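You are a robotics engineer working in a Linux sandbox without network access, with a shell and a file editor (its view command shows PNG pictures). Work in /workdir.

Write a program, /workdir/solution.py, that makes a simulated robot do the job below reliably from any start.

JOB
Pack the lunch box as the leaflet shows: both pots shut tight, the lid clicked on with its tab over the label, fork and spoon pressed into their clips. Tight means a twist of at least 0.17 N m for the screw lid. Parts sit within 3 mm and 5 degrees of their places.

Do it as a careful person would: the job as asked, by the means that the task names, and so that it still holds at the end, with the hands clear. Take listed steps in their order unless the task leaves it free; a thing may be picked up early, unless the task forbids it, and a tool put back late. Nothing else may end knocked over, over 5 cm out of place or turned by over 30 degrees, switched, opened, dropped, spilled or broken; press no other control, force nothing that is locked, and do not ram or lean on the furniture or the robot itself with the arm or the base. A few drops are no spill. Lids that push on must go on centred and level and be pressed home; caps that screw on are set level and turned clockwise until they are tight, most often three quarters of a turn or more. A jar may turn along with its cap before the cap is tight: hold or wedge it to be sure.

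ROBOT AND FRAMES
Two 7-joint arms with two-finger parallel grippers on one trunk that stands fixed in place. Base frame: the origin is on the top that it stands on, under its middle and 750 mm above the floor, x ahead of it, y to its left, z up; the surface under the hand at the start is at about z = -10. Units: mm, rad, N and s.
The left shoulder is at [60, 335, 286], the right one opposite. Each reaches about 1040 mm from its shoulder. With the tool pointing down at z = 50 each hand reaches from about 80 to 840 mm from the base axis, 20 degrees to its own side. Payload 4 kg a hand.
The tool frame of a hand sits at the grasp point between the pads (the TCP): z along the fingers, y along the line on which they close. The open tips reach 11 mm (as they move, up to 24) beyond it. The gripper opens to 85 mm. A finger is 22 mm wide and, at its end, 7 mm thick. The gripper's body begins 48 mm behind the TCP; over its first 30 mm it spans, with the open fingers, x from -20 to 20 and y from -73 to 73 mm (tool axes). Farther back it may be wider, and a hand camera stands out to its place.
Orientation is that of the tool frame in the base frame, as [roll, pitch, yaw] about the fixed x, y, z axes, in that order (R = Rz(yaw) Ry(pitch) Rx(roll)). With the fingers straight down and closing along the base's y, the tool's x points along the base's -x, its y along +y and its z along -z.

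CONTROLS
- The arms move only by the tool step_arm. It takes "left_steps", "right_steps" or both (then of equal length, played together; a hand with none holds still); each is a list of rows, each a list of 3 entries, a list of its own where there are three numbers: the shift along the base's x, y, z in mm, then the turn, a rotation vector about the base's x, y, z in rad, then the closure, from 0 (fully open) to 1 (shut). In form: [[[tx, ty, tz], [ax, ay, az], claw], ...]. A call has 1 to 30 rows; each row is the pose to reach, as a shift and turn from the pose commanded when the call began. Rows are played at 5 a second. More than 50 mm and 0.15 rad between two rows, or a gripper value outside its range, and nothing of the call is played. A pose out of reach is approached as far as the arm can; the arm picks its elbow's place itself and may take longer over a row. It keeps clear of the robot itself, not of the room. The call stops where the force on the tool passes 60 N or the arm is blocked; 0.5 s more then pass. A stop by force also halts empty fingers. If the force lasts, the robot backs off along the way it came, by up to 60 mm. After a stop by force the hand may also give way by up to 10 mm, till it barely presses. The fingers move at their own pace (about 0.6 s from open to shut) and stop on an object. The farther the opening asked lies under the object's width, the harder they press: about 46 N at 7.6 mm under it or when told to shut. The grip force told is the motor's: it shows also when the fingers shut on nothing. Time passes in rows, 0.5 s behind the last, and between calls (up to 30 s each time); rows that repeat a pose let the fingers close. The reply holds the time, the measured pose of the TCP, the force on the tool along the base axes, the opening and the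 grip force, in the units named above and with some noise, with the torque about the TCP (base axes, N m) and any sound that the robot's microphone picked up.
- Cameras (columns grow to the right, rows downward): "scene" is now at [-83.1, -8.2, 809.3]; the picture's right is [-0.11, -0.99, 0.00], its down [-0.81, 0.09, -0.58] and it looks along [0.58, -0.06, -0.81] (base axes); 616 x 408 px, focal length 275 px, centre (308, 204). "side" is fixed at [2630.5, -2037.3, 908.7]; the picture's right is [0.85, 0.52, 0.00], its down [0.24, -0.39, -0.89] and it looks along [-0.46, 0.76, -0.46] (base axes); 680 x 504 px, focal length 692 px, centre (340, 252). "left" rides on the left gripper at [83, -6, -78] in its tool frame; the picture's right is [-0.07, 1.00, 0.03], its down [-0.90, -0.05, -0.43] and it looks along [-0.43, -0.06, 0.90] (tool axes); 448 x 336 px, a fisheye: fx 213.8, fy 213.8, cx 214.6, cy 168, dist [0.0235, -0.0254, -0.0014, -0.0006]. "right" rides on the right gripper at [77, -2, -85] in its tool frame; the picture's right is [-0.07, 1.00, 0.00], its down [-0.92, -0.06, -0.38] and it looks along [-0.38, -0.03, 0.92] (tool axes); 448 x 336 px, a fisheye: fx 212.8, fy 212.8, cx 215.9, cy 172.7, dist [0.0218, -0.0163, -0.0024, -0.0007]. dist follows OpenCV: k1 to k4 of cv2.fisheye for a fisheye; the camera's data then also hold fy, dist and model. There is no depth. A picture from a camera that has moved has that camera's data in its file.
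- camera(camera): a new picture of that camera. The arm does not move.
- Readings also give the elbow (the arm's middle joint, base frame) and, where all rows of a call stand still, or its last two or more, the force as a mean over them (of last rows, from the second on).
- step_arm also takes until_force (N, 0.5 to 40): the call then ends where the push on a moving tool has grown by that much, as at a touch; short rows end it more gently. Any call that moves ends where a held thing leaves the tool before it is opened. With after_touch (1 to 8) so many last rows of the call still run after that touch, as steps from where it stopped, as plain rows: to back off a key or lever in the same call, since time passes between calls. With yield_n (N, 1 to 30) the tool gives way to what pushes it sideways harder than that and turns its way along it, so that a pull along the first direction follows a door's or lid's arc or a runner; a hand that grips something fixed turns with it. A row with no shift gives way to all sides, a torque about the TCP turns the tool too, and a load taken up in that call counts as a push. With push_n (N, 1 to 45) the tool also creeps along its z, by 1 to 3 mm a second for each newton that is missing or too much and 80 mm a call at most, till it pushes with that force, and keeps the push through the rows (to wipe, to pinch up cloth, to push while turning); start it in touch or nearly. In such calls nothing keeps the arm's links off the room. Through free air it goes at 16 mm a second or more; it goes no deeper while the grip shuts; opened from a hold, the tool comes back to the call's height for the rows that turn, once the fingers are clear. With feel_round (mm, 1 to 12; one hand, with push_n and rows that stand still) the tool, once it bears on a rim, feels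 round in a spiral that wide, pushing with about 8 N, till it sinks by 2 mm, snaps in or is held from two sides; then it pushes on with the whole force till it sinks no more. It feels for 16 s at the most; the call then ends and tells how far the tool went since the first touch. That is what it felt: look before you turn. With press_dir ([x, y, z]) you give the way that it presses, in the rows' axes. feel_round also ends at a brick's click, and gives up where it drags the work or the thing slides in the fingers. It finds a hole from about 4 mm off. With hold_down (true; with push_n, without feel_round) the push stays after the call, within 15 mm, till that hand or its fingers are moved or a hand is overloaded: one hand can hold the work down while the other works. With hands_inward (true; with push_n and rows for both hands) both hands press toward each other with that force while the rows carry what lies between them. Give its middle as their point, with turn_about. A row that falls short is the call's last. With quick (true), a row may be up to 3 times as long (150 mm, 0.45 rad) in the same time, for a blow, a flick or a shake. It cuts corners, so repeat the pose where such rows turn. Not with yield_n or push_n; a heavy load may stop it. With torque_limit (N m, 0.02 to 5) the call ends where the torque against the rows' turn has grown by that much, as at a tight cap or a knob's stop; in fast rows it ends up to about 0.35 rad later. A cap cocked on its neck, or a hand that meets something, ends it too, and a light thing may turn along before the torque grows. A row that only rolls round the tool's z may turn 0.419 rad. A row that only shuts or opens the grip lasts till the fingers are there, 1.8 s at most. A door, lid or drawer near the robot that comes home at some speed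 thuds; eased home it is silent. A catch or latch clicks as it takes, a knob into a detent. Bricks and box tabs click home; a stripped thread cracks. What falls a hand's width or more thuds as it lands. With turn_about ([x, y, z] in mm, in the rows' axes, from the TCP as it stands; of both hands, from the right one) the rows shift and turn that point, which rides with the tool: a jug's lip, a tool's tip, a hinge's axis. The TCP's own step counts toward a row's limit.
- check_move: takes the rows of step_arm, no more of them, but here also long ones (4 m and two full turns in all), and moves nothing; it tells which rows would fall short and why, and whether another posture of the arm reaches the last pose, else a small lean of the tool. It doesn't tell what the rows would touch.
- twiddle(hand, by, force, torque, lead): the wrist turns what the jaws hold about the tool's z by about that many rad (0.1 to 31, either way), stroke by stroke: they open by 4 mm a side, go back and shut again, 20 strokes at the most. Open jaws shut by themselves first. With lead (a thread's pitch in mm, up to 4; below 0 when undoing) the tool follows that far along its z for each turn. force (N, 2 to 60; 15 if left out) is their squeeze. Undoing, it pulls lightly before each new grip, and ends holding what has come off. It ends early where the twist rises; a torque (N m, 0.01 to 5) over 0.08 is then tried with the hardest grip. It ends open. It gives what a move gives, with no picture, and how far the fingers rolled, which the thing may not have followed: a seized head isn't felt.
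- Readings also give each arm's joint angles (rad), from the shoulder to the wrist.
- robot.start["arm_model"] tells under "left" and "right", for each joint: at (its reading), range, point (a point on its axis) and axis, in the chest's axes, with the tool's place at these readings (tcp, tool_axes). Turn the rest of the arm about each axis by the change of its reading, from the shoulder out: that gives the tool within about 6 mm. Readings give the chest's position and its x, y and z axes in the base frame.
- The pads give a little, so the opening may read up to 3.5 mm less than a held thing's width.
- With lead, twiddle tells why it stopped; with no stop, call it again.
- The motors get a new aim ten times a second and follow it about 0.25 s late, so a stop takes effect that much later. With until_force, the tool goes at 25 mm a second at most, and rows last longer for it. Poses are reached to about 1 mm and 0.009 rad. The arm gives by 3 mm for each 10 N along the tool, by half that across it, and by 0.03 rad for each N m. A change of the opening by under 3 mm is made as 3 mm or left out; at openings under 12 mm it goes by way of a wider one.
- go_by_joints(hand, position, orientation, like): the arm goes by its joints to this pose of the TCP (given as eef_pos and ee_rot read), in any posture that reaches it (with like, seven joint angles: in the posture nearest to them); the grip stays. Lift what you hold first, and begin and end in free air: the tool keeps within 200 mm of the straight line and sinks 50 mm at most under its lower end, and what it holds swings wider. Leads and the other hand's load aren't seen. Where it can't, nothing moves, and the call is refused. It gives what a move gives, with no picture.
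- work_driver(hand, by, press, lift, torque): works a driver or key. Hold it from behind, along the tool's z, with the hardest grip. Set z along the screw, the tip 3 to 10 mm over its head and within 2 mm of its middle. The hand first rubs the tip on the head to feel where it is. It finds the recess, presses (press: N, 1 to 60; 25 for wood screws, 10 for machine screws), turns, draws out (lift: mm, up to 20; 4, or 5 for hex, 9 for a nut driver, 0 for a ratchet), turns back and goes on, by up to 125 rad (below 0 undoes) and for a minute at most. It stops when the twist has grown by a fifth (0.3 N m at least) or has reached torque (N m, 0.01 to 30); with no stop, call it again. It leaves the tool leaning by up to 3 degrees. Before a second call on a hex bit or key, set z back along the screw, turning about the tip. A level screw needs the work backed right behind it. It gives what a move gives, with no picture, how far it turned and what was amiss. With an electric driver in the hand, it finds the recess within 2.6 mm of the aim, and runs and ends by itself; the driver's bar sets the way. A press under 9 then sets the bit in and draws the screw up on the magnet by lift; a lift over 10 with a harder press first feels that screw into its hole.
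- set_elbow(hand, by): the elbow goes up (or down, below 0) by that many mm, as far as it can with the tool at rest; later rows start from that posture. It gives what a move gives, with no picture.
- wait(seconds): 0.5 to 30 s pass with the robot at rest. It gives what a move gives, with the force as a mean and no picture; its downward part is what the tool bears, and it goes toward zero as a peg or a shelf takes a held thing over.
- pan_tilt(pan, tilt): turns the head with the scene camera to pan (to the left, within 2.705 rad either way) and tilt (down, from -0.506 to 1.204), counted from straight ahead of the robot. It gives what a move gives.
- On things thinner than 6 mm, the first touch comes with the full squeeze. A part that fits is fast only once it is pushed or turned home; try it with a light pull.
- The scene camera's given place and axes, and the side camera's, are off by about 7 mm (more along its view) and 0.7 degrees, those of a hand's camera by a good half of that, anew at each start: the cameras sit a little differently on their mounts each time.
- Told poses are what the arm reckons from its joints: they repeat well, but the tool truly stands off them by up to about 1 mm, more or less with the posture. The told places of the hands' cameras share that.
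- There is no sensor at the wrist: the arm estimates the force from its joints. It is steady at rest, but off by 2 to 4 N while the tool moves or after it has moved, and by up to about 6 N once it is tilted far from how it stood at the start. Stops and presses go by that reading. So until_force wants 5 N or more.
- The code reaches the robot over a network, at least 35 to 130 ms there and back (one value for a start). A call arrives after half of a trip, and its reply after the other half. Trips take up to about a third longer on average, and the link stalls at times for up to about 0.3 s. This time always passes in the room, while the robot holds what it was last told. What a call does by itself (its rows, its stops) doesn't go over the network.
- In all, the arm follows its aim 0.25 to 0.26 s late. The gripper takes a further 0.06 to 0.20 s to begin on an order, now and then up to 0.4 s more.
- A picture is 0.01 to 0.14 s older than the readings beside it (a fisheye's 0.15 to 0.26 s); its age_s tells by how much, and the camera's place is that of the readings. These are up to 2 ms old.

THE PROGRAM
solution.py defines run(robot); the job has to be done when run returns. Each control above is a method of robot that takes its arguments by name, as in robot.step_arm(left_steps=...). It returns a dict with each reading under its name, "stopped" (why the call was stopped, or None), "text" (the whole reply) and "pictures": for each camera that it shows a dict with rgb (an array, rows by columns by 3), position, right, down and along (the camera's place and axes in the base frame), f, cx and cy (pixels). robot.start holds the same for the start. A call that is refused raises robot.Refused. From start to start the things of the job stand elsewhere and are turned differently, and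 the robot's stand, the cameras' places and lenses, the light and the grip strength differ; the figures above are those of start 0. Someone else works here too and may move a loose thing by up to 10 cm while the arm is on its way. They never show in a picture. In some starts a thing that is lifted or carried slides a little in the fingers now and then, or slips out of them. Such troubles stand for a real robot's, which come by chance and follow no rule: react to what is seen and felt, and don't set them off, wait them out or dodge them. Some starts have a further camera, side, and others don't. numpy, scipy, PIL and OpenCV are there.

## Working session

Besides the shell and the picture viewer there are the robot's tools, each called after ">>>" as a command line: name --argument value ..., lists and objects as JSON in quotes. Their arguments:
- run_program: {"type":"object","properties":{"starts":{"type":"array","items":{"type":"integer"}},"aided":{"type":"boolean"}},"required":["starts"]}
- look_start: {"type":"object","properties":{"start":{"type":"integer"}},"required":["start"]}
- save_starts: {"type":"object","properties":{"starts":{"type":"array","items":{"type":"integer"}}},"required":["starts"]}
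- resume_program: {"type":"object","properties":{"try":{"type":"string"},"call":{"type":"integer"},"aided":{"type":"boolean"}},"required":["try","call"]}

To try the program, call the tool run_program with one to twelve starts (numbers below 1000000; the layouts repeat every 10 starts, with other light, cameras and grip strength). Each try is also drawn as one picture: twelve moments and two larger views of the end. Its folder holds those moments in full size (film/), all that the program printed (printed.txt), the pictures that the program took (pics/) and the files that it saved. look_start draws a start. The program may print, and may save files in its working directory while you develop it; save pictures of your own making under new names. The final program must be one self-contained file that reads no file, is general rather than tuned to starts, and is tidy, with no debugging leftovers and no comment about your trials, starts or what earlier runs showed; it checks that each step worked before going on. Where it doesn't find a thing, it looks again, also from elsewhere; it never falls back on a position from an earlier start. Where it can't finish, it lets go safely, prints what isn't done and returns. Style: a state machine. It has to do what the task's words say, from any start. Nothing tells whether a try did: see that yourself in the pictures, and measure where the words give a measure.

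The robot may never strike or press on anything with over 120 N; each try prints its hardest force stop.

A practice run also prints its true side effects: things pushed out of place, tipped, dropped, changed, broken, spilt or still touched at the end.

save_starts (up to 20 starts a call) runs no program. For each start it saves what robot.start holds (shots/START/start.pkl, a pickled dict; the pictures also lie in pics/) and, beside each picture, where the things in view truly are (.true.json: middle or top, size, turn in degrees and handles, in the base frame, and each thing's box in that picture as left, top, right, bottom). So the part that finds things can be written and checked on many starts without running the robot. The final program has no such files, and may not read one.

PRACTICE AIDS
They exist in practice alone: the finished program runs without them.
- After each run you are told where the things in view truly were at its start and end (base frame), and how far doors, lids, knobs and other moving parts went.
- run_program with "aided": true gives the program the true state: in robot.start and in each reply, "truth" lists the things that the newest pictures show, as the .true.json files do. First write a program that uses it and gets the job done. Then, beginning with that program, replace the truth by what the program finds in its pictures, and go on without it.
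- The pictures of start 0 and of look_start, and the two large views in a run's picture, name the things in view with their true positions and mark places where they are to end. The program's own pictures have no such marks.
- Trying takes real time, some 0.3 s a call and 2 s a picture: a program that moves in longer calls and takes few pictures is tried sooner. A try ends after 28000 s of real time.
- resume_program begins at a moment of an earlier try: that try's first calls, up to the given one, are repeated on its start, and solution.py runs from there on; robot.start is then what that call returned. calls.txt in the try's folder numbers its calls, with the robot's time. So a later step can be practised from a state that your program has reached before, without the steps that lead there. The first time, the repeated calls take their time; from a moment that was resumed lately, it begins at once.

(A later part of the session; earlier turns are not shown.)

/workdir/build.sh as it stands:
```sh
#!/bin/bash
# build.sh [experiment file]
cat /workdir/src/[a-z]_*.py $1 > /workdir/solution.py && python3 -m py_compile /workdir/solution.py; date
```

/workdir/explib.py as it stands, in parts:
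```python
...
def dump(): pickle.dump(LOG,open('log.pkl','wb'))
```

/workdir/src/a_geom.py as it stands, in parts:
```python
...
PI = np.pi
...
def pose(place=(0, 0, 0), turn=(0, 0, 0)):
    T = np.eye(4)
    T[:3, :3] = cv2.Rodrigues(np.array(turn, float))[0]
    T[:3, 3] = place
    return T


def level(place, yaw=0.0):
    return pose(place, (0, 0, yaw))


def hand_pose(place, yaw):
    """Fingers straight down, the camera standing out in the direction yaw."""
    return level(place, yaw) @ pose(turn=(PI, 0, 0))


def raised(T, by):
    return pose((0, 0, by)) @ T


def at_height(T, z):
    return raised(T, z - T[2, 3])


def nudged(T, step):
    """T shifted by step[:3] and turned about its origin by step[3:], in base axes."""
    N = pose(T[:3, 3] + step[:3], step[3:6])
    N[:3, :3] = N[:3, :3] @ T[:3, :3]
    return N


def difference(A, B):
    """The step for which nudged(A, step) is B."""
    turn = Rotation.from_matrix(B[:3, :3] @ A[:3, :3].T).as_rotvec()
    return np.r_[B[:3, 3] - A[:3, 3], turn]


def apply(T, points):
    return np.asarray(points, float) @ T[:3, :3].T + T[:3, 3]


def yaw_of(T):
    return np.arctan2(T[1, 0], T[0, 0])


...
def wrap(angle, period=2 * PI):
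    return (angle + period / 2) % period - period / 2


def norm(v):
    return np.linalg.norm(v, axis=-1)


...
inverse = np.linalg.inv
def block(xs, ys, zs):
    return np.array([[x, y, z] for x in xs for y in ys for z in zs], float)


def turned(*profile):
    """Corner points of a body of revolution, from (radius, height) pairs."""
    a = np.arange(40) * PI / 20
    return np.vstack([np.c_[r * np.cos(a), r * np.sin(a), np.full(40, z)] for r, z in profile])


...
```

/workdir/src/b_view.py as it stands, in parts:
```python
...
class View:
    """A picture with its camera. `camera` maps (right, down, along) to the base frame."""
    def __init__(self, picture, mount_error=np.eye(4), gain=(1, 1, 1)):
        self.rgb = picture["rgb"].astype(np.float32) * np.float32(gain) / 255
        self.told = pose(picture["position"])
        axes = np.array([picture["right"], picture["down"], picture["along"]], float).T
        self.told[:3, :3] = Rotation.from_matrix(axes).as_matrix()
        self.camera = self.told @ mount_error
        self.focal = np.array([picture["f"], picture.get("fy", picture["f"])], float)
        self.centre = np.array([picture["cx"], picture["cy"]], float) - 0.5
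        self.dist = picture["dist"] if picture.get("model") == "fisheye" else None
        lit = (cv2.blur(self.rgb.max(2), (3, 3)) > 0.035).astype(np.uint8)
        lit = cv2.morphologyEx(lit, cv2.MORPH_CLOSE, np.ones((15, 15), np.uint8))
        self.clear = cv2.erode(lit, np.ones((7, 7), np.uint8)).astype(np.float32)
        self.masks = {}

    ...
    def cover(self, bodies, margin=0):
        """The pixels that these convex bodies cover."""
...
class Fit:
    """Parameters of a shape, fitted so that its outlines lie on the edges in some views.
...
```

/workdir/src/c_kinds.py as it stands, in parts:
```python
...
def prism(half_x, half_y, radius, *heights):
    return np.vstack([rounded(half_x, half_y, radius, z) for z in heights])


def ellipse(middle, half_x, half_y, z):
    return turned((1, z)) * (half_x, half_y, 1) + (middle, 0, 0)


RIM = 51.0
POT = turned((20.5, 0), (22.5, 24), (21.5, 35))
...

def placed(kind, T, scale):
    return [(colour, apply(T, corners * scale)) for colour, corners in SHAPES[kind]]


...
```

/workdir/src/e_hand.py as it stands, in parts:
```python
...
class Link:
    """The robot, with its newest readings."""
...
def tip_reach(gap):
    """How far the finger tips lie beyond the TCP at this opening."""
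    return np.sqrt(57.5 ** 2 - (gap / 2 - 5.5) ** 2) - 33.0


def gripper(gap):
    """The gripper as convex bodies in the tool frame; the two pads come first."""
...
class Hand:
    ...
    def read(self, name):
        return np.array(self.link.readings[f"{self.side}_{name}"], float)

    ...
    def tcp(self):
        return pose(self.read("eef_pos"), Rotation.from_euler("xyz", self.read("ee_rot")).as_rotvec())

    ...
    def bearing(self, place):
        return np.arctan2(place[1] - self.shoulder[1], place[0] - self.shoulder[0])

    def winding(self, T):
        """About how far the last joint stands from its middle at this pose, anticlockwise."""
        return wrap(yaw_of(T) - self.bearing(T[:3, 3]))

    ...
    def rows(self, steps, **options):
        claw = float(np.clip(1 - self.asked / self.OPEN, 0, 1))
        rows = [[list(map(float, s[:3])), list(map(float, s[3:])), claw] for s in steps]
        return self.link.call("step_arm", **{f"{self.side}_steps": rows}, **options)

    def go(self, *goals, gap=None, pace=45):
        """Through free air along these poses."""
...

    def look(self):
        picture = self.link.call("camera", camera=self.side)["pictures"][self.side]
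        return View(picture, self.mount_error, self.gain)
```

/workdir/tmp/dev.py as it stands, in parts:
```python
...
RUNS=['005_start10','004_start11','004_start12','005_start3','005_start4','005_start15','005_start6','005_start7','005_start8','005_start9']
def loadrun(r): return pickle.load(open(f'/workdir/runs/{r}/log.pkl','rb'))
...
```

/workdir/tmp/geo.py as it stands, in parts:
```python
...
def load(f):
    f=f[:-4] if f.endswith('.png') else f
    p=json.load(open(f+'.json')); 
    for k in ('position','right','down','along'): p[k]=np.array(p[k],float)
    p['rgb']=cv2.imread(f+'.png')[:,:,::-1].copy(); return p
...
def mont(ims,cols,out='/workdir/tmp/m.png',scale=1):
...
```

View /workdir/tmp/m.png

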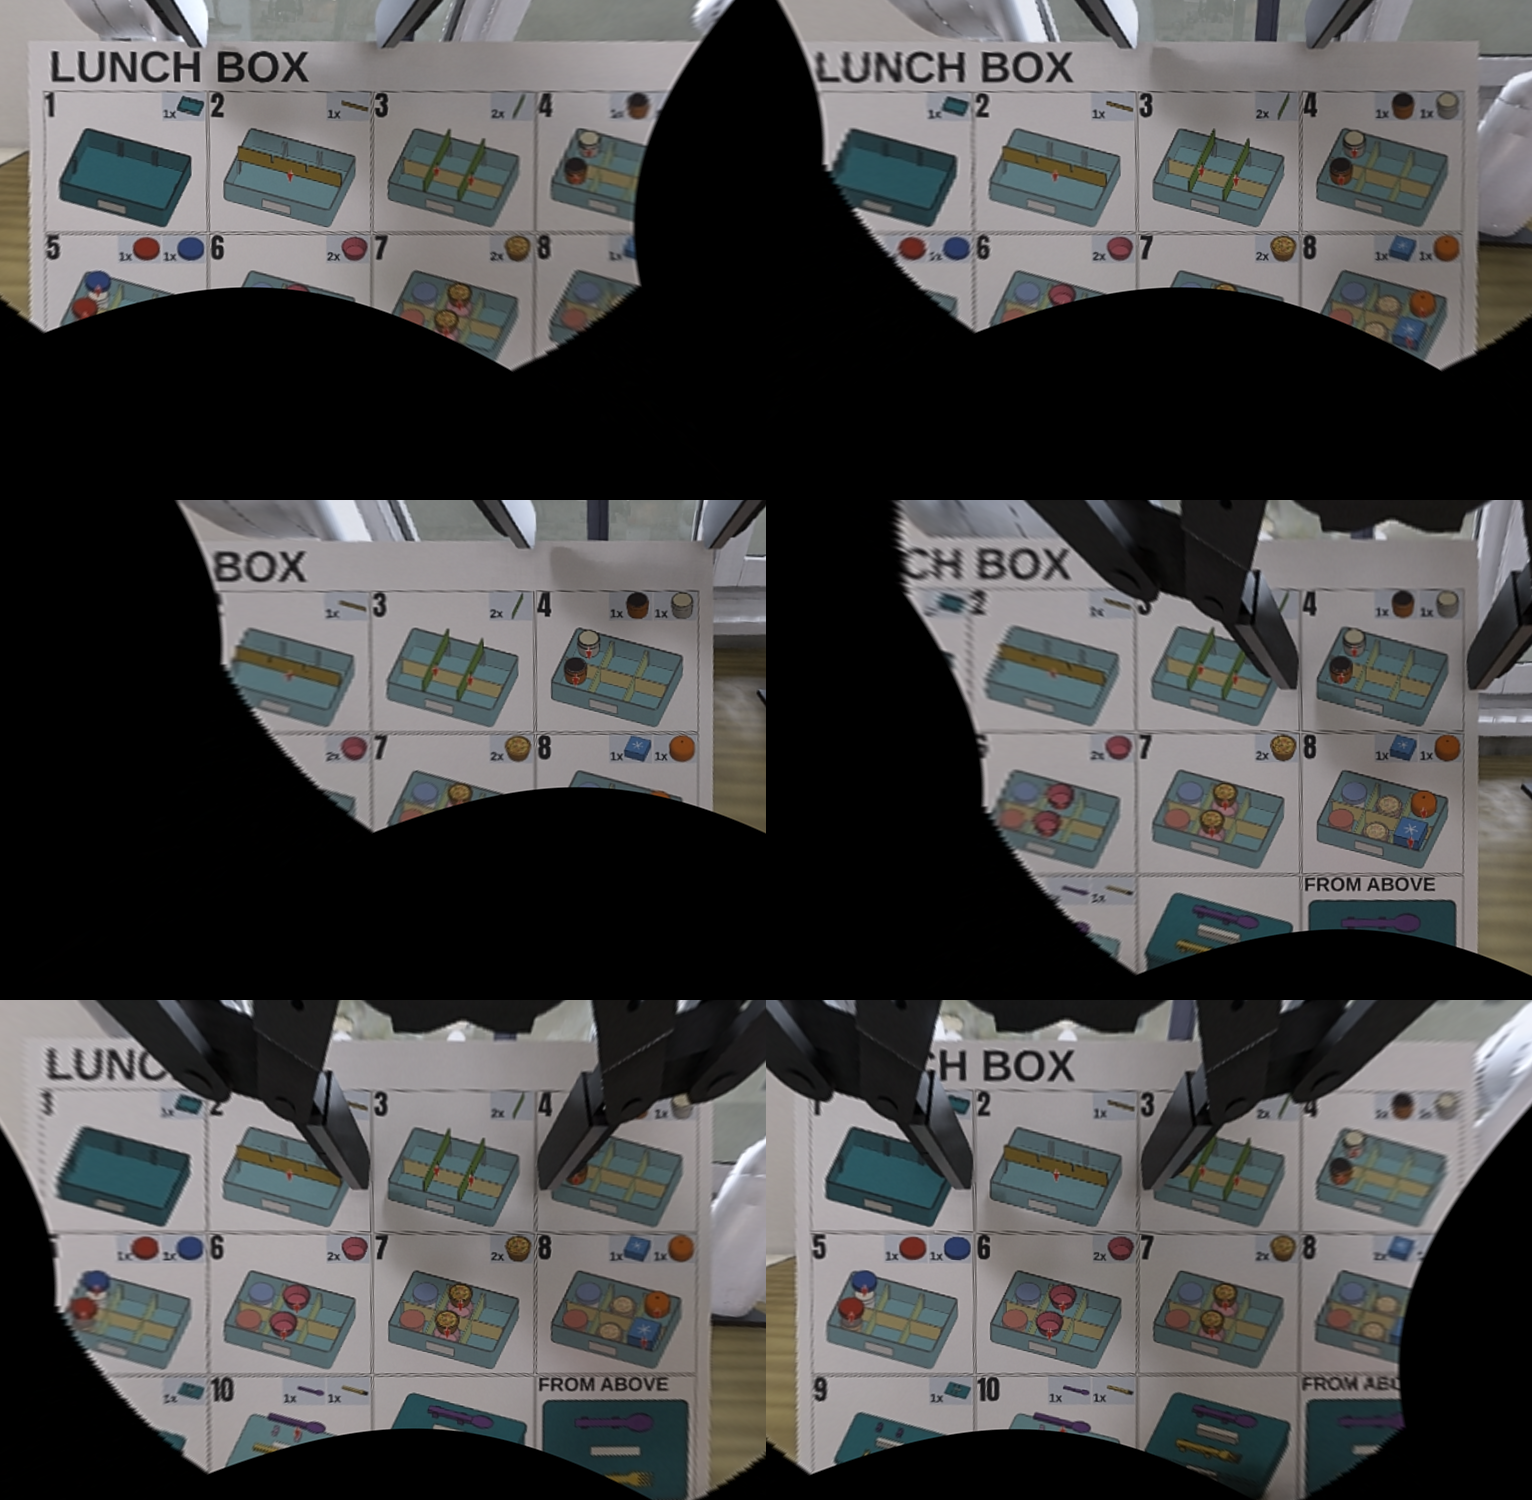

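```bash
cd /workdir/tmp && cat > t8.py <<'E'
from dev import *
ims=[]
for r in (RUNS[0],RUNS[3]):
  D=loadrun(r)
  for tag in ('long divider','short divider','lunch box lid','lunch fork','finger','screw lid'):
    l=[l for l in D['log'] if l['tag']==tag][0];ims.append(l['pic']['rgb'])
mont(ims,3)
for i in range(20):
    T=json.load(open(f'../shots/{i}/pics/000_scene.true.json'))['things']
    lid=[t for t in T if t['name']=='lunch box lid'][0];cup=[t for t in T if t['name']=='baking cup'][0]
    sc=lid['size'][0]/223
    bx=apply(level(cup['centre'],np.radians(cup['yaw'])),np.array([-169.5,45.1,0])*sc);B=level(bx,np.radians(cup['yaw']))
    d=lambda p,s,z=30:int(norm(np.r_[p[:2],z+310]-[60,s*330,286]))
    food=[t for t in T if t['size'][0]<60];rest=[t for t in T if t['name'].startswith('lunch')]
    dd=[d(t['centre'],1) for t in food]
    print(i,len(T),'food L',min(dd),max(dd),'R of nearest',d(food[np.argmin(dd)]['centre'],-1),'cells L',[d(apply(B,[-70,y,0]),1,110) for y in(-36,36)],'R',max(d(apply(B,[70,y,0]),-1,110) for y in(-36,36)),'rest R',[d(t['centre'],-1) for t in rest],'div',[(d(t['centre'],1,100),d(t['centre'],-1,100)) for t in T if 'divider' in t['name']],'ymax',int(max(apply(inverse(B),t['centre'])[1] for t in food)))
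E
python3 t8.py
```

```text
0 16 food L 319 567 R of nearest 610 cells L [715, 675] R 546 rest R [406, 519, 572] div [(551, 390), (785, 571), (646, 636)] ymax 111
1 16 food L 218 388 R of nearest 487 cells L [632, 624] R 516 rest R [489, 595, 643] div [(544, 343), (665, 600), (503, 599)] ymax 118
2 16 food L 278 545 R of nearest 588 cells L [692, 652] R 539 rest R [397, 512, 551] div [(535, 378), (746, 566), (631, 621)] ymax 135
3 16 food L 298 542 R of nearest 675 cells L [659, 615] R 576 rest R [380, 495, 556] div [(505, 409), (740, 584), (625, 651)] ymax 112
4 16 food L 270 521 R of nearest 605 cells L [674, 636] R 556 rest R [396, 514, 571] div [(535, 375), (730, 571), (615, 635)] ymax 123
5 16 food L 246 476 R of nearest 686 cells L [598, 556] R 594 rest R [386, 517, 554] div [(452, 431), (681, 587), (572, 679)] ymax 114
6 16 food L 209 385 R of nearest 501 cells L [626, 618] R 524 rest R [509, 603, 660] div [(547, 371), (644, 581), (490, 620)] ymax 129
7 16 food L 265 520 R of nearest 690 cells L [634, 592] R 585 rest R [392, 527, 564] div [(491, 402), (713, 592), (608, 657)] ymax 117
8 16 food L 262 494 R of nearest 679 cells L [611, 570] R 587 rest R [386, 515, 564] div [(477, 403), (655, 590), (559, 678)] ymax 122
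9 16 food L 351 569 R of nearest 623 cells L [623, 569] R 558 rest R [292, 400, 450] div [(453, 426), (688, 517), (624, 622)] ymax 105
10 16 food L 319 567 R of nearest 610 cells L [715, 675] R 546 rest R [406, 519, 572] div [(551, 390), (784, 571), (646, 636)] ymax 111
11 16 food L 218 388 R of nearest 487 cells L [632, 624] R 516 rest R [489, 595, 643] div [(544, 343), (665, 600), (503, 599)] ymax 118
12 16 food L 278 545 R of nearest 588 cells L [692, 652] R 539 rest R [397, 512, 551] div [(535, 378), (746, 566), (631, 621)] ymax 135
13 16 food L 298 542 R of nearest 675 cells L [659, 615] R 576 rest R [380, 495, 556] div [(505, 409), (740, 584), (625, 651)] ymax 112
14 16 food L 270 521 R of nearest 605 cells L [674, 636] R 556 rest R [396, 514, 571] div [(535, 375), (730, 571), (615, 635)] ymax 123
15 16 food L 246 476 R of nearest 686 cells L [598, 556] R 594 rest R [386, 517, 554] div [(452, 431), (681, 587), (572, 679)] ymax 114
16 16 food L 209 385 R of nearest 501 cells L [626, 618] R 524 rest R [509, 603, 660] div [(547, 371), (644, 581), (490, 620)] ymax 129
17 16 food L 265 520 R of nearest 690 cells L [634, 592] R 585 rest R [391, 527, 564] div [(491, 402), (713, 592), (608, 657)] ymax 117
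18 16 food L 262 494 R of nearest 679 cells L [611, 570] R 587 rest R [386, 515, 564] div [(477, 403), (655, 590), (559, 678)] ymax 122
19 16 food L 351 569 R of nearest 623 cells L [623, 569] R 558 rest R [292, 400, 450] div [(453, 426), (688, 517), (624, 622)] ymax 105
```

View /workdir/tmp/m.png

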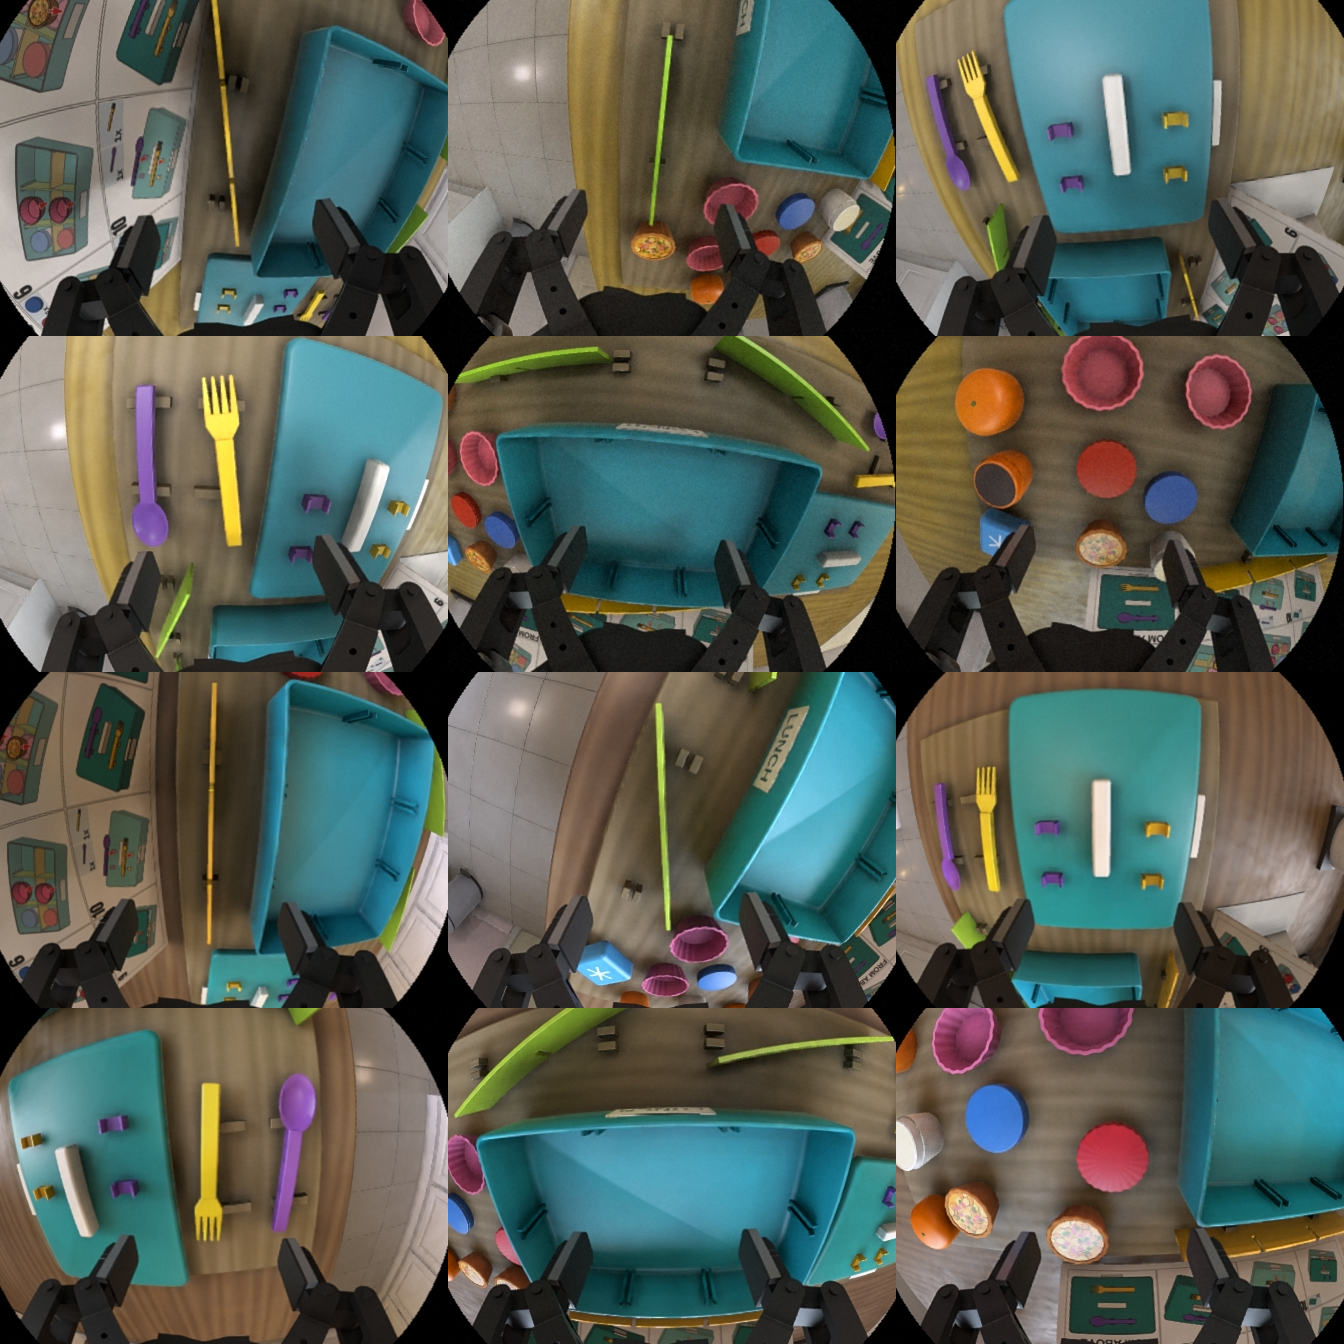

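```bash
cd /workdir && python3 - <<'E'
import re
s=open('src/c_kinds.py').read()
a=s.index('RIM = 51.0');b=s.index('def placed')
s=s[:a]+'''RIM, FLOOR, WALL = 51.0, 2.5, 2.0
BOX_X, BOX_Y = 107.5, 74.5
POT = turned((19.6, 0), (22.3, 24), (20.4, 34.7))
CAP = turned((24, 0), (24, 11))
HANDLE = block((-38, 43), (-5.5, 5.5), (0, 8))
SHAPES = {
    "box": [("teal", prism(BOX_X, BOX_Y, 8, 0, RIM))],
    "long divider": [("yellow", block((-104.5, 104.5), (-1.4, 1.4), (0, 38)))],
    "short divider": [("green", block((-71.5, 71.5), (-1.4, 1.4), (0, 38)))],
    "raisin pot": [("orange", POT), ("dark", turned((19, 34.7)))],
    "dip pot": [("white", POT)],
    "screw lid": [("red", CAP)],
    "snap lid": [("blue", CAP)],
    "baking cup": [("pink", turned((19.5, 0), (26.6, 21)))],
    "quiche": [("crust", turned((18, 0), (23.5, 22), (23.5, 25.2)))],
    "clementine": [("orange", turned(*[(25 * np.sin(a) ** 0.23, 19 * (1 - np.cos(a)))
                                      for a in np.linspace(0.2, PI - 0.2, 11)]))],
    "ice pack": [("ice", np.vstack([prism(25.3, 25.3, 5.5, 3.5, 20.9),
                                    prism(21.8, 21.8, 2, 0, 24.4)]))],
    "box lid": [("teal", prism(110.5, 77.2, 10, 0, 11)),
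                ("white", block((-37.3, 37.3), (-6.5, 6.5), (12, 27.4)))]
    + [(colour, block((x - 4.2, x + 4.2), (y - 9, y + 9), (12, 22)))
       for colour, y in (("yellow", -44), ("purple", 44)) for x in (-47.3, 0)],
    "fork": [("yellow", HANDLE),
             ("yellow", np.vstack([block((43,), (-5.5, 5.5), (5, 8)),
                                   block((52,), (-10.4, 10.4), (5, 8)),
                                   block((82,), (-9, 9), (6, 8))]))],
    "spoon": [("purple", HANDLE),
              ("purple", np.vstack([ellipse(61.5, 19.7, 14.1, 8), ellipse(61.5, 13, 9, 3)]))],
}


'''+s[b:]
open('src/c_kinds.py','w').write(s)
s=open('src/e_hand.py').read()
a=s.index('    def look(self):')
s=s[:a]+'''    def settle(self, goal):
        """Takes out the small error that a move leaves."""
        for _ in range(3):
            miss = difference(self.tcp, goal)
            if norm(miss[:3]) < 0.35 and norm(miss[3:]) < 0.004:
                break
            self.rows([miss])

    def set_gap(self, gap):
        self.asked = gap
        self.rows([np.zeros(6)])

    def look(self):
        picture = self.link.call("camera", camera=self.side)["pictures"][self.side]
        view = View(picture, self.mount_error, self.gain)
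        view.tcp, view.fingers = self.tcp, [apply(self.tcp, body) for body in gripper(self.gap)]
        view.clear = view.lit * (1 - view.cover(view.fingers, 2))
        return view
'''
open('src/e_hand.py','w').write(s)
s=open('src/b_view.py').read()
s=s.replace("self.clear = cv2.erode(lit","self.clear = self.lit = cv2.erode(lit")
open('src/b_view.py','w').write(s)
E
cat > exp/lib.py <<'E'

import pickle
np.set_printoptions(precision=2,suppress=True,linewidth=200)
NAME={'mini quiche':'quiche','lunch box lid':'box lid','lunch fork':'fork','lunch spoon':'spoon'}
def truepose(t,sc):
    k=NAME.get(t['name'],t['name'])
    T=level(t['centre'],np.radians(t['yaw']))
    V=np.vstack([c for _,c in SHAPES[k]]);mid=(V.min(0)+V.max(0))/2
    if k=='box lid': mid[1]=-4.3
    return k,T@pose(-mid*sc)
LOG=[]
_call=Link.call
def call(self,control,**a):
    r=_call(self,control,**a);self.n=getattr(self,'n',0)+1
    if control=='camera' and a['camera'] in('left','right'):
        s=a['camera'];R=self.readings
        LOG.append(dict(n=self.n,side=s,pic=r['pictures'][s],truth=r.get('truth'),gap=R[s+'_finger_gap'],tcp=pose(R[s+'_eef_pos'],Rotation.from_euler('xyz',R[s+'_ee_rot']).as_rotvec())))
    return r
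Link.call=call
def calibrate(h,B):
    V=[]
    p=apply(B,[h.sign*150,-10,240]);p2=apply(B,[0,0,115])
    for r in (.8,2.4):
        h.go(hand_pose(p,h.bearing(p)+h.sign*r));V.append(h.look())
    for r in (2.4,.8,-.8,-2.4):
        h.go(hand_pose(p2,h.bearing(p2)+h.sign*r));V.append(h.look())
    G=hand_pose(apply(B,[0,-10,70]),yaw_of(B)-PI/2)
    h.go(raised(G,40),G);F=h.look();F.clear=F.lit
    def build(x,v):
        b=[('teal',apply(level(x[:3],x[3]),prism(BOX_X,BOX_Y,8,0,-RIM)*x[4]))]
        if v is F: b=[('not teal' if n<2 else None,p) for n,p in enumerate(v.fingers[:6])]
        W=v.told@inverse(v.told@pose(x[5:8],x[8:11]))
        return [(c,apply(W,p)) for c,p in b]
    f=Fit(build,[*B[:2,3],B[2,3]+RIM,yaw_of(B),1.01,0,0,0,0,0,0],[10,10,10,.1,.03,3,3,5,.006,.006,.006],V+[F],(12,6,3,2,2))
    x=f.x;h.mount_error=pose(x[5:8],x[8:11]);h.box=raised(level(x[:3],x[3]),-RIM*x[4]);h.scale=x[4]
    print(h.side,'cal',x.round(5).tolist(),f.support)
def show(h,r,tag=''):
    t=r['text'];extra=[l for l in t.split('\n') if not l.startswith(('left_','right_','time','chest','head'))]
    print(h.link.n,tag,'p',apply(inverse(h.box),h.tcp[:3,3]).round(1),'yaw %.1f'%np.degrees(wrap(yaw_of(h.tcp)-yaw_of(h.box))),'F',h.read('ft_force'),'T',h.read('wrist_torque'),'g',h.gap,h.read('finger_force'),r['stopped'] or '',' '.join(extra)[:260])
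def truth(h,kind,near=None):
    h.look();c=[t for t in LOG[-1]['truth'] if NAME.get(t['name'],t['name'])==kind]
    if not c: print('  no truth',kind);return
    t=min(c,key=lambda t:norm((h.tcp[:3,3] if near is None else near)-t['centre']))
    print('  truth',kind,apply(inverse(h.box),t['centre']).round(1),'z',t['foot_top_z'],'yaw',round(wrap(t['yaw']-np.degrees(yaw_of(h.box)),360),1),'tilt',t.get('tilt'))
    return t
def down(h,d,step,**o):
    n=int(np.ceil(abs(d)/step));return h.rows([np.r_[0,0,-d*(k+1)/n,0,0,0] for k in range(n)],**o)
def park(h):
    p=np.array([480,h.sign*400,300.]);h.go(at_height(h.tcp,max(h.tcp[2,3],200)),hand_pose(p,h.bearing(p)))
def pick(h,kind,P,hold,width,ask,sc,opening=16):
    """hold: tcp in the part's frame"""
    G=P@hold
    h.go(at_height(h.tcp,max(h.tcp[2,3],105)),at_height(G,105),raised(G,45),gap=85);v=h.look()
    cut=kind in('fork','spoon')
    f=Fit(lambda x,v:placed(kind,nudged(P,x),sc),np.zeros(6),[3,3,0,0,0,.05 if len(SHAPES[kind][0][1])%40 or kind in('ice pack','box lid') else 0],[v],(6,3,2,2))
    print(kind,'fit',f.x,f.support)
    if f.support>.4:P=nudged(P,f.x)
    G=P@hold
    h.go(raised(G,25),gap=width+opening);h.settle(raised(G,25));h.go(G,pace=10);h.settle(G)
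    h.asked=ask;show(h,h.rows([np.zeros(6)]),'grip');h.look()
    return inverse(h.tcp)@P
def hold_at(x,tips,width,yaw=0): return hand_pose((x,0,tips+tip_reach(width)),yaw)
def stock(robot,sc): 
    S={}
    for t in robot.camera(camera='scene')['truth']:
        k,T=truepose(t,sc);S.setdefault(k,[]).append(T)
    return S
def facing(h,T,period=PI,want=0):
    return min((T@level((0,0,0),k*period) for k in range(round(2*PI/period))),key=lambda T:abs(wrap(h.winding(T)-want)))
def run(robot):
    try: main(robot)
    finally: pickle.dump(LOG,open('log.pkl','wb'))
E
cat > exp/e1.py <<'E'

def main(robot):
    link=Link(robot);L=Hand(link,'left');R=Hand(link,'right')
    T=robot.start['truth']
    lid=[t for t in T if t['name']=='lunch box lid'][0];cup=[t for t in T if t['name']=='baking cup'][0]
    sc=lid['size'][0]/223;a=np.radians(cup['yaw'])
    bx=apply(level(cup['centre'],a),np.array([-169.5,45.1,0])*sc);bx[2]=lid['foot_top_z'][0]
    B=level(bx,a)
    for h,o in((L,R),(R,L)):
        park(o);link.call('set_elbow',hand=h.side,by=150);calibrate(h,B)
    sc=(L.scale+R.scale)/2
    S={}
    for t in T:
        k,P=truepose(t,sc);S.setdefault(k,[]).append(P)
    h=R
    # floor and rim by touch
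    for name,p in (('floor',[0,0,2.5]),('rim',[0,-73.5,51])):
        G=hand_pose(apply(h.box,np.array(p)*sc),a-PI/2);G=raised(G,tip_reach(0))
        h.go(at_height(h.tcp,100),at_height(G,100),raised(G,4),gap=0);show(h,link.call('wait',seconds=.5),'over '+name)
        show(h,down(h,10,.7,until_force=8),name);show(h,down(h,3,1),name);show(h,down(h,-8,2),name)
    for kind,P,goal,off in (('long divider',S['long divider'][0],level((0,0,FLOOR*sc)),15),('short divider',S['short divider'][0],level((35*sc,0,FLOOR*sc),PI/2),-20),('short divider',S['short divider'][1],level((-35*sc,0,FLOOR*sc),PI/2),-20)):
        P=at_height(facing(h,P),h.box[2,3])
        I=pick(h,kind,P,hold_at(off,20,2.8),2.8,0,sc)
        print('in hand',I[:3,3],np.degrees(yaw_of(I)))
        I=inverse(hold_at(-I[0,3],20,2.8))
        G=facing(h,h.box@goal,want=h.winding(h.tcp))@inverse(I)
        h.go(raised(h.tcp,65),pace=20);h.go(raised(G,62),raised(G,54),pace=30);h.settle(raised(G,54));truth(h,kind)
        for d in (10,10,10,10,10,4,3,3):
            r=down(h,d,1.5,until_force=12);show(h,r,'down')
        truth(h,kind)
        h.set_gap(16);h.go(raised(G,60),pace=20);truth(h,kind)
    print('calls',link.n)
E
./build.sh "exp/lib.py exp/e1.py"
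```

```text
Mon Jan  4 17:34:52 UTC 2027
```

>>> run_program --starts '[0]' --aided true

```text
start 0: the program ran to its end; ended at 189 s after 132 calls; force stops 0; side effects: none; picture: runs/006_start0/film.png
truly, at the start (base frame, mm): long divider middle [362.0, -115.0, 21.0], turned -71.0 degrees; short divider middle [607.0, -220.0, 21.0], turned 76.0 degrees; short divider middle [596.0, -10.0, 21.0], turned -85.0 degrees; dip pot middle [364.0, 30.0, 19.0], turned 94.0 degrees; raisin pot middle [422.0, 194.0, 19.0], turned -100.0 degrees; baking cup middle [517.0, 42.0, 13.0], turned 94.0 degrees; mini quiche middle [580.0, 109.0, 15.0], turned -102.0 degrees; baking cup middle [511.0, 125.0, 13.0], turned 94.0 degrees; mini quiche middle [368.0, 102.0, 15.0], turned -149.0 degrees; clementine middle [483.0, 206.0, 21.0], turned 29.0 degrees; ice pack middle [349.0, 205.0, 14.0], turned -12.0 degrees; snap lid middle [422.0, 49.0, 7.0], turned -153.0 degrees; screw lid middle [438.0, 110.0, 7.0], turned 60.0 degrees; lunch box lid middle [460.0, -374.0, 16.0], turned -86.0 degrees; lunch fork middle [574.0, -384.0, 13.0], turned -76.0 degrees; lunch spoon middle [628.0, -373.0, 13.0], turned 94.0 degrees
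truly, at the end (base frame, mm): long divider middle [485.0, -129.0, 25.0], turned -86.0 degrees; short divider middle [482.0, -94.0, 25.0], turned -176.0 degrees; short divider middle [488.0, -164.0, 25.0], turned -176.0 degrees; dip pot middle [364.0, 30.0, 19.0], turned 94.0 degrees; raisin pot middle [422.0, 194.0, 19.0], turned -100.0 degrees; baking cup middle [517.0, 42.0, 13.0], turned 94.0 degrees; mini quiche middle [581.0, 109.0, 15.0], turned -102.0 degrees; baking cup middle [511.0, 125.0, 13.0], turned 94.0 degrees; mini quiche middle [368.0, 102.0, 15.0], turned -149.0 degrees; clementine middle [483.0, 206.0, 21.0], turned 29.0 degrees; ice pack middle [349.0, 205.0, 14.0], turned -12.0 degrees; snap lid middle [422.0, 49.0, 7.0], turned -153.0 degrees; screw lid middle [439.0, 110.0, 7.0], turned 60.0 degrees; lunch box lid middle [460.0, -374.0, 16.0], turned -86.0 degrees; lunch fork middle [574.0, -384.0, 13.0], turned -76.0 degrees; lunch spoon middle [628.0, -373.0, 13.0], turned 94.0 degrees
 2.3 -0.2  0.2] T [ 0.3   0.34 -0.15] g 2.9 40.5  right joints allow a turn about the tool's z of: [6.283, -1.222]
96 down p [ 35.3 -20.3  47.8] yaw 90.0 F [ 0.3 -0.7  1.8] T [ 0.08  0.07 -0.24] g 2.9 40.5  right joints allow a turn about the tool's z of: [6.283, -1.222]
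97 down p [ 35.3 -20.5  47.8] yaw 90.0 F [-0.5 -1.6  7.2] T [ 0.06  0.2  -0.23] g 2.9 40.3  right joints allow a turn about the tool's z of: [6.283, -1.222]
98 down p [ 35.5 -20.6  47.7] yaw 90.0 F [-2.2 -2.6 12.8] T [ 0.01  0.22 -0.26] g 2.9 40.2  right joints allow a turn about the tool's z of: [6.283, -1.222]
  truth short divider [35.5  0.2 21.9] z [6.0, 43.0] yaw 89.9 tilt 0
  truth short divider [35.5  0.2 22.9] z [6.0, 43.0] yaw 89.9 tilt 0
short divider fit [ 0.61 -0.68  0.    0.    0.   -0.  ] 0.9727891156462585
113 grip p [  91.4 -120.9   45. ] yaw 0.8 F [ 1.1 -0.9 -2. ] T [ 0.19  0.12 -0.12] g 2.9 40.2  right joints allow a turn about the tool's z of: [4.712, -2.443]
in hand [20.22 -0.73 44.98] 0.04512505545240873
  truth short divider [-33.7   0.1  74.9] z [58.0, 96.0] yaw 89.9 tilt 0
121 down p [-34.2  20.1  91.3] yaw -90.1 F [ 0.7  0.  -1.1] T [ 0.02  0.2  -0.05] g 2.9 40.1  right joints allow a turn about the tool's z of: [3.84, -4.363]
122 down p [-34.4  20.4  81. ] yaw -90.1 F [ 1.2 -1.6 -0.1] T [ 0.36  0.15 -0.03] g 2.9 40.6  right joints allow a turn about the tool's z of: [3.84, -4.363]
123 down p [-34.4  20.   70.7] yaw -90.1 F [ 0.9 -0.2  0.3] T [ 0.13  0.18 -0.11] g 2.9 40.6  right joints allow a turn about the tool's z of: [3.84, -4.363]
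124 down p [-34.4  20.2  61.1] yaw -90.1 F [ 1.3  0.3 -1.3] T [ 0.14  0.29 -0.14] g 2.9 40.4  right joints allow a turn about the tool's z of: [3.665, -4.363]
125 down p [-34.7  20.5  50.7] yaw -90.1 F [0.6 0.2 0.1] T [ 0.16  0.2  -0.2 ] g 2.9 40.7  right joints allow a turn about the tool's z of: [3.665, -4.363]
126 down p [-34.7  19.8  48.7] yaw -90.1 F [ 0.1 -0.9  4.7] T [ 0.13  0.36 -0.18] g 2.9 40.8  right joints allow a turn about the tool's z of: [3.665, -4.363]
127 down p [-34.3  19.6  48.7] yaw -90.1 F [ 0.2 -1.1  9.1] T [ 0.05  0.59 -0.13] g 2.9 40.0  right joints allow a turn about the tool's z of: [3.665, -4.363]
128 down p [-34.2  19.6  48.6] yaw -90.1 F [-2.2 -1.4 16.8] T [ 0.01  0.54 -0.12] g 2.9 40.4  right joints allow a turn about the tool's z of: [3.665, -4.363]
  truth short divider [-33.7  -0.9  21.9] z [6.0, 43.0] yaw 89.9 tilt 0
  truth short divider [-33.7  -0.9  22.9] z [6.0, 43.0] yaw 89.9 tilt 0
calls 132
```

```bash
cd /workdir && sed 's/right joints allow.*//' runs/006_start0/printed.txt | head -36; tail -3 runs/006_start0/calls.txt
```

```text
left cal [484.04632, -130.09009, 53.06469, 1.64612, 0.99835, 2.15978, 3.40127, 2.25186, -0.00303, 0.00069, -0.00156] 0.8367626886145405
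right cal [484.70222, -130.40849, 53.04298, 1.64189, 0.99937, 4.63096, 2.54671, 0.77798, 0.00535, 0.00082, -0.00151] 0.8584905660377359
38 over floor p [-0.5 -0.7 31.2] yaw -89.9 F [ 0.  -0.3 -0.5] T [ 0.05  0.07 -0.09] g 0.0 37.0  
39 floor p [-0.2 -0.7 28.1] yaw -89.9 F [ 1.  -0.5 -0.1] T [ 0.11  0.18 -0.15] g 0.0 36.1 stopped in row 12 (right hand): the force on the tool changed by as much as was asked; the commanded pose now lies on the row's line, as far along as the tool got 
40 floor p [-0.2 -0.7 28. ] yaw -90.0 F [-0.8 -1.4  5.7] T [ 0.08  0.2  -0.15] g 0.0 35.6  
41 floor p [-0.3 -0.5 32.8] yaw -90.0 F [ 0.8  0.4 -2.6] T [ 0.02  0.16 -0.22] g 0.0 37.0  
43 over rim p [  0.  -72.9  79.5] yaw -90.4 F [ 0.5 -0.7 -0.3] T [ 0.13  0.1  -0.13] g 0.0 36.7  
44 rim p [ -0.2 -73.   75.3] yaw -90.4 F [0.3 0.  1.4] T [ 0.12  0.17 -0.15] g 0.0 36.0 stopped in row 13 (right hand): the force on the tool changed by as much as was asked; the commanded pose now lies on the row's line, as far along as the tool got 
45 rim p [ -0.2 -73.   75.3] yaw -90.4 F [-1.3 -0.7  6.3] T [ 0.11  0.21 -0.16] g 0.0 36.5  
46 rim p [  0.  -73.1  80.5] yaw -90.4 F [0.9 0.2 0.7] T [ 0.02  0.03 -0.22] g 0.0 36.8  
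long divider fit [ 0.96 -0.67  0.    0.    0.   -0.01] 0.96
57 grip p [ 37.9 123.6  44.3] yaw 14.2 F [-0.1 -1.5 -1.5] T [ 0.32  0.   -0.09] g 2.9 40.5  
in hand [-14.97  -0.45  44.29] -0.08860346779040558
  truth long divider [ 1.5  0.6 74.9] z [57.0, 96.0] yaw 179.9 tilt 0
65 down p [15.  -0.1 90.5] yaw 0.1 F [ 0.2 -0.5  0.1] T [ 0.23  0.13 -0.05] g 2.9 40.3  
66 down p [14.9  0.1 79.9] yaw 0.1 F [0.8 0.9 0.1] T [-0.01  0.23 -0.14] g 2.9 40.3  
67 down p [15.   0.2 70.1] yaw 0.1 F [ 0.7 -0.8 -0.5] T [ 0.27  0.18 -0.02] g 2.9 40.4  
68 down p [15.   0.2 60. ] yaw 0.1 F [-0.5 -0.2 -1.2] T [ 0.2  -0.11 -0.02] g 2.9 40.4  
69 down p [15.1  0.  50.7] yaw 0.1 F [ 0.3 -0.9 -1.5] T [ 0.23  0.08 -0.28] g 2.9 40.5  
70 down p [15.4 -0.2 48.1] yaw 0.1 F [ 1.  -0.8  0.6] T [ 0.21  0.07 -0.1 ] g 2.9 40.6  
71 down p [15.3 -0.3 48.1] yaw 0.1 F [-0.9  0.   6.6] T [-0.24  0.11 -0.11] g 2.9 40.4  
72 down p [15.3 -0.3 48. ] yaw 0.1 F [-1.1 -1.2 12.2] T [-0.21  0.13 -0.14] g 2.9 40.1  
  truth long divider [ 1.5  0.6 21.9] z [6.0, 43.0] yaw 179.9 tilt 0
  truth long divider [ 1.5  0.6 22.9] z [6.0, 43.0] yaw 179.9 tilt 0
short divider fit [ 0.87 -0.15  0.    0.    0.   -0.  ] 0.9931972789115646
85 grip p [-116.9 -110.    44.1] yaw -18.0 F [ 0.5  0.2 -0.1] T [ 0.02  0.04 -0.12] g 2.9 40.9  
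in hand [19.82  0.49 44.08] 0.11415089020891939
  truth short divider [35.6  1.2 75.9] z [59.0, 97.0] yaw 89.9 tilt 0
91 down p [ 35.5 -20.5  91.4] yaw 90.0 F [-0.2 -0.1 -1.5] T [ 0.11 -0.03 -0.12] g 2.9 40.2  
92 down p [ 35.4 -20.3  81.1] yaw 90.0 F [-0.3  0.8 -1. ] T [ 0.12 -0.03 -0.1 ] g 2.9 40.4  
93 down p [ 35.2 -20.8  70.7] yaw 90.0 F [ 0.2  0.3 -0.1] T [ 0.01  0.06 -0.08] g 2.9 40.1  
94 down p [ 35.3 -20.1  60.9] yaw 90.0 F [ 0.9 -1.1 -0.3] T [ 0.28  0.1  -0.02] g 2.9 40.5  
95 down p [ 35.5 -20.7  50.9] yaw 90.0 F [ 2.3 -0.2  0.2] T [ 0.3   0.34 -0.15] g 2.9 40.5  
96 down p [ 35.3 -20.3  47.8] yaw 90.0 F [ 0.3 -0.7  1.8] T [ 0.08  0.07 -0.24] g 2.9 40.5  
97 down p [ 35.3 -20.5  47.8] yaw 90.0 F [-0.5 -1.6  7.2] T [ 0.06  0.2  -0.23] g 2.9 40.3  
98 down p [ 35.5 -20.6  47.7] yaw 90.0 F [-2.2 -2.6 12.8] T [ 0.01  0.22 -0.26] g 2.9 40.2  
130 187.0 s step_arm
131 188.6 s step_arm
132 188.7 s camera
```

```bash
cd /workdir && sed -i 's/RIM, FLOOR, WALL = 51.0, 2.5, 2.0/RIM, FLOOR, WALL = 51.0, 3.8, 2.0/' src/c_kinds.py && python3 - <<'E'
s=open('exp/lib.py').read()
s=s.replace("('left_','right_','time','chest','head')","('left_','right_','time','chest','head','left joints','right joints')")
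s=s.replace("r['stopped'] or ''","(r['stopped'] or '')[:90]")
s+='''
def resume0(robot):
    if 'arm_model' not in robot.start: print('no arm model',list(robot.start))
    link=Link(robot);link.call('wait',seconds=.5);L=Hand(link,'left');R=Hand(link,'right')
    for h,x in((L,[484.04632, -130.09009, 53.06469, 1.64612, 0.99835, 2.15978, 3.40127, 2.25186, -0.00303, 0.00069, -0.00156]),(R,[484.70222, -130.40849, 53.04298, 1.64189, 0.99937, 4.63096, 2.54671, 0.77798, 0.00535, 0.00082, -0.00151])):
        h.mount_error=pose(x[5:8],x[8:11]);h.box=raised(level(x[:3],x[3]),-RIM*x[4]);h.scale=x[4]
    return link,L,R
def cell(h,i,j,z=0): return h.box@level((70.5*i,36.5*j,FLOOR+z))
def diag(h,T,I,want=0):
    return min((T@level((0,0,0),yaw_of(I)*-1+PI/4+k*PI/2)@inverse(I) for k in range(4)),key=lambda G:abs(wrap(h.winding(G)-want)))
def over(h,G,bottom):
    h.go(raised(h.tcp,62),pace=20);h.go(raised(G,62-bottom),raised(G,56-bottom),pace=30);h.settle(raised(G,56-bottom))
'''
open('exp/lib.py','w').write(s)
E
cat > exp/e2.py <<'E'

def main(robot):
    link,L,R=resume0(robot);sc=1;h=L;z=h.box[2,3]
    park(R)
    for kind,xy,yaw,j in (('raisin pot',(422,194),0,-1),('dip pot',(364,30),.3,1)):
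        P=level((*xy,z),yaw)
        I=pick(h,kind,P,hold_at(0,25.5,41),41,36,sc,14)
        G=diag(h,cell(h,-1,j),inverse(hold_at(0,25.5,41)));over(h,G,FLOOR);truth(h,kind)
        h.go(raised(G,4),pace=8);show(h,link.call('wait',seconds=.5),'low');show(h,down(h,7,1,until_force=6),'down')
        h.asked=47;show(h,h.rows([np.zeros(6)]),'open');h.go(raised(G,50),pace=12);truth(h,kind)
    kind='screw lid';P=level((439,110,z),PI/2+.2)
    I=pick(h,kind,P,hold_at(0,3,48),48,0,sc,12)
    G=diag(h,cell(h,-1,-1,34.7),inverse(hold_at(0,3,48)),2.4);over(h,G,FLOOR+34.7);truth(h,kind)
    h.go(raised(G,2),pace=8);h.settle(raised(G,2));show(h,down(h,15,1,until_force=6),'down');truth(h,kind)
    print(link.readings["text"][:600]);print(h.read('joint angles'))
    for k in range(22):
        r=h.rows([np.r_[0,0,0,0,0,-.1*(i+1)] for i in range(4)],push_n=20,torque_limit=.6);show(h,r,'turn')
        if k%3==2 or r['stopped']:
            truth(h,kind);t=[t for t in LOG[-1]['truth'] if t['name']=='raisin pot'];print('   pot',t and (t[0]['centre'],t[0]['yaw']))
    h.asked=53;show(h,h.rows([np.zeros(6)]),'open');show(h,down(h,-40,8),'up');truth(h,kind)
    print('calls',link.n)
E
./build.sh "exp/lib.py exp/e2.py"
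```

```text
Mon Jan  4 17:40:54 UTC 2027
```

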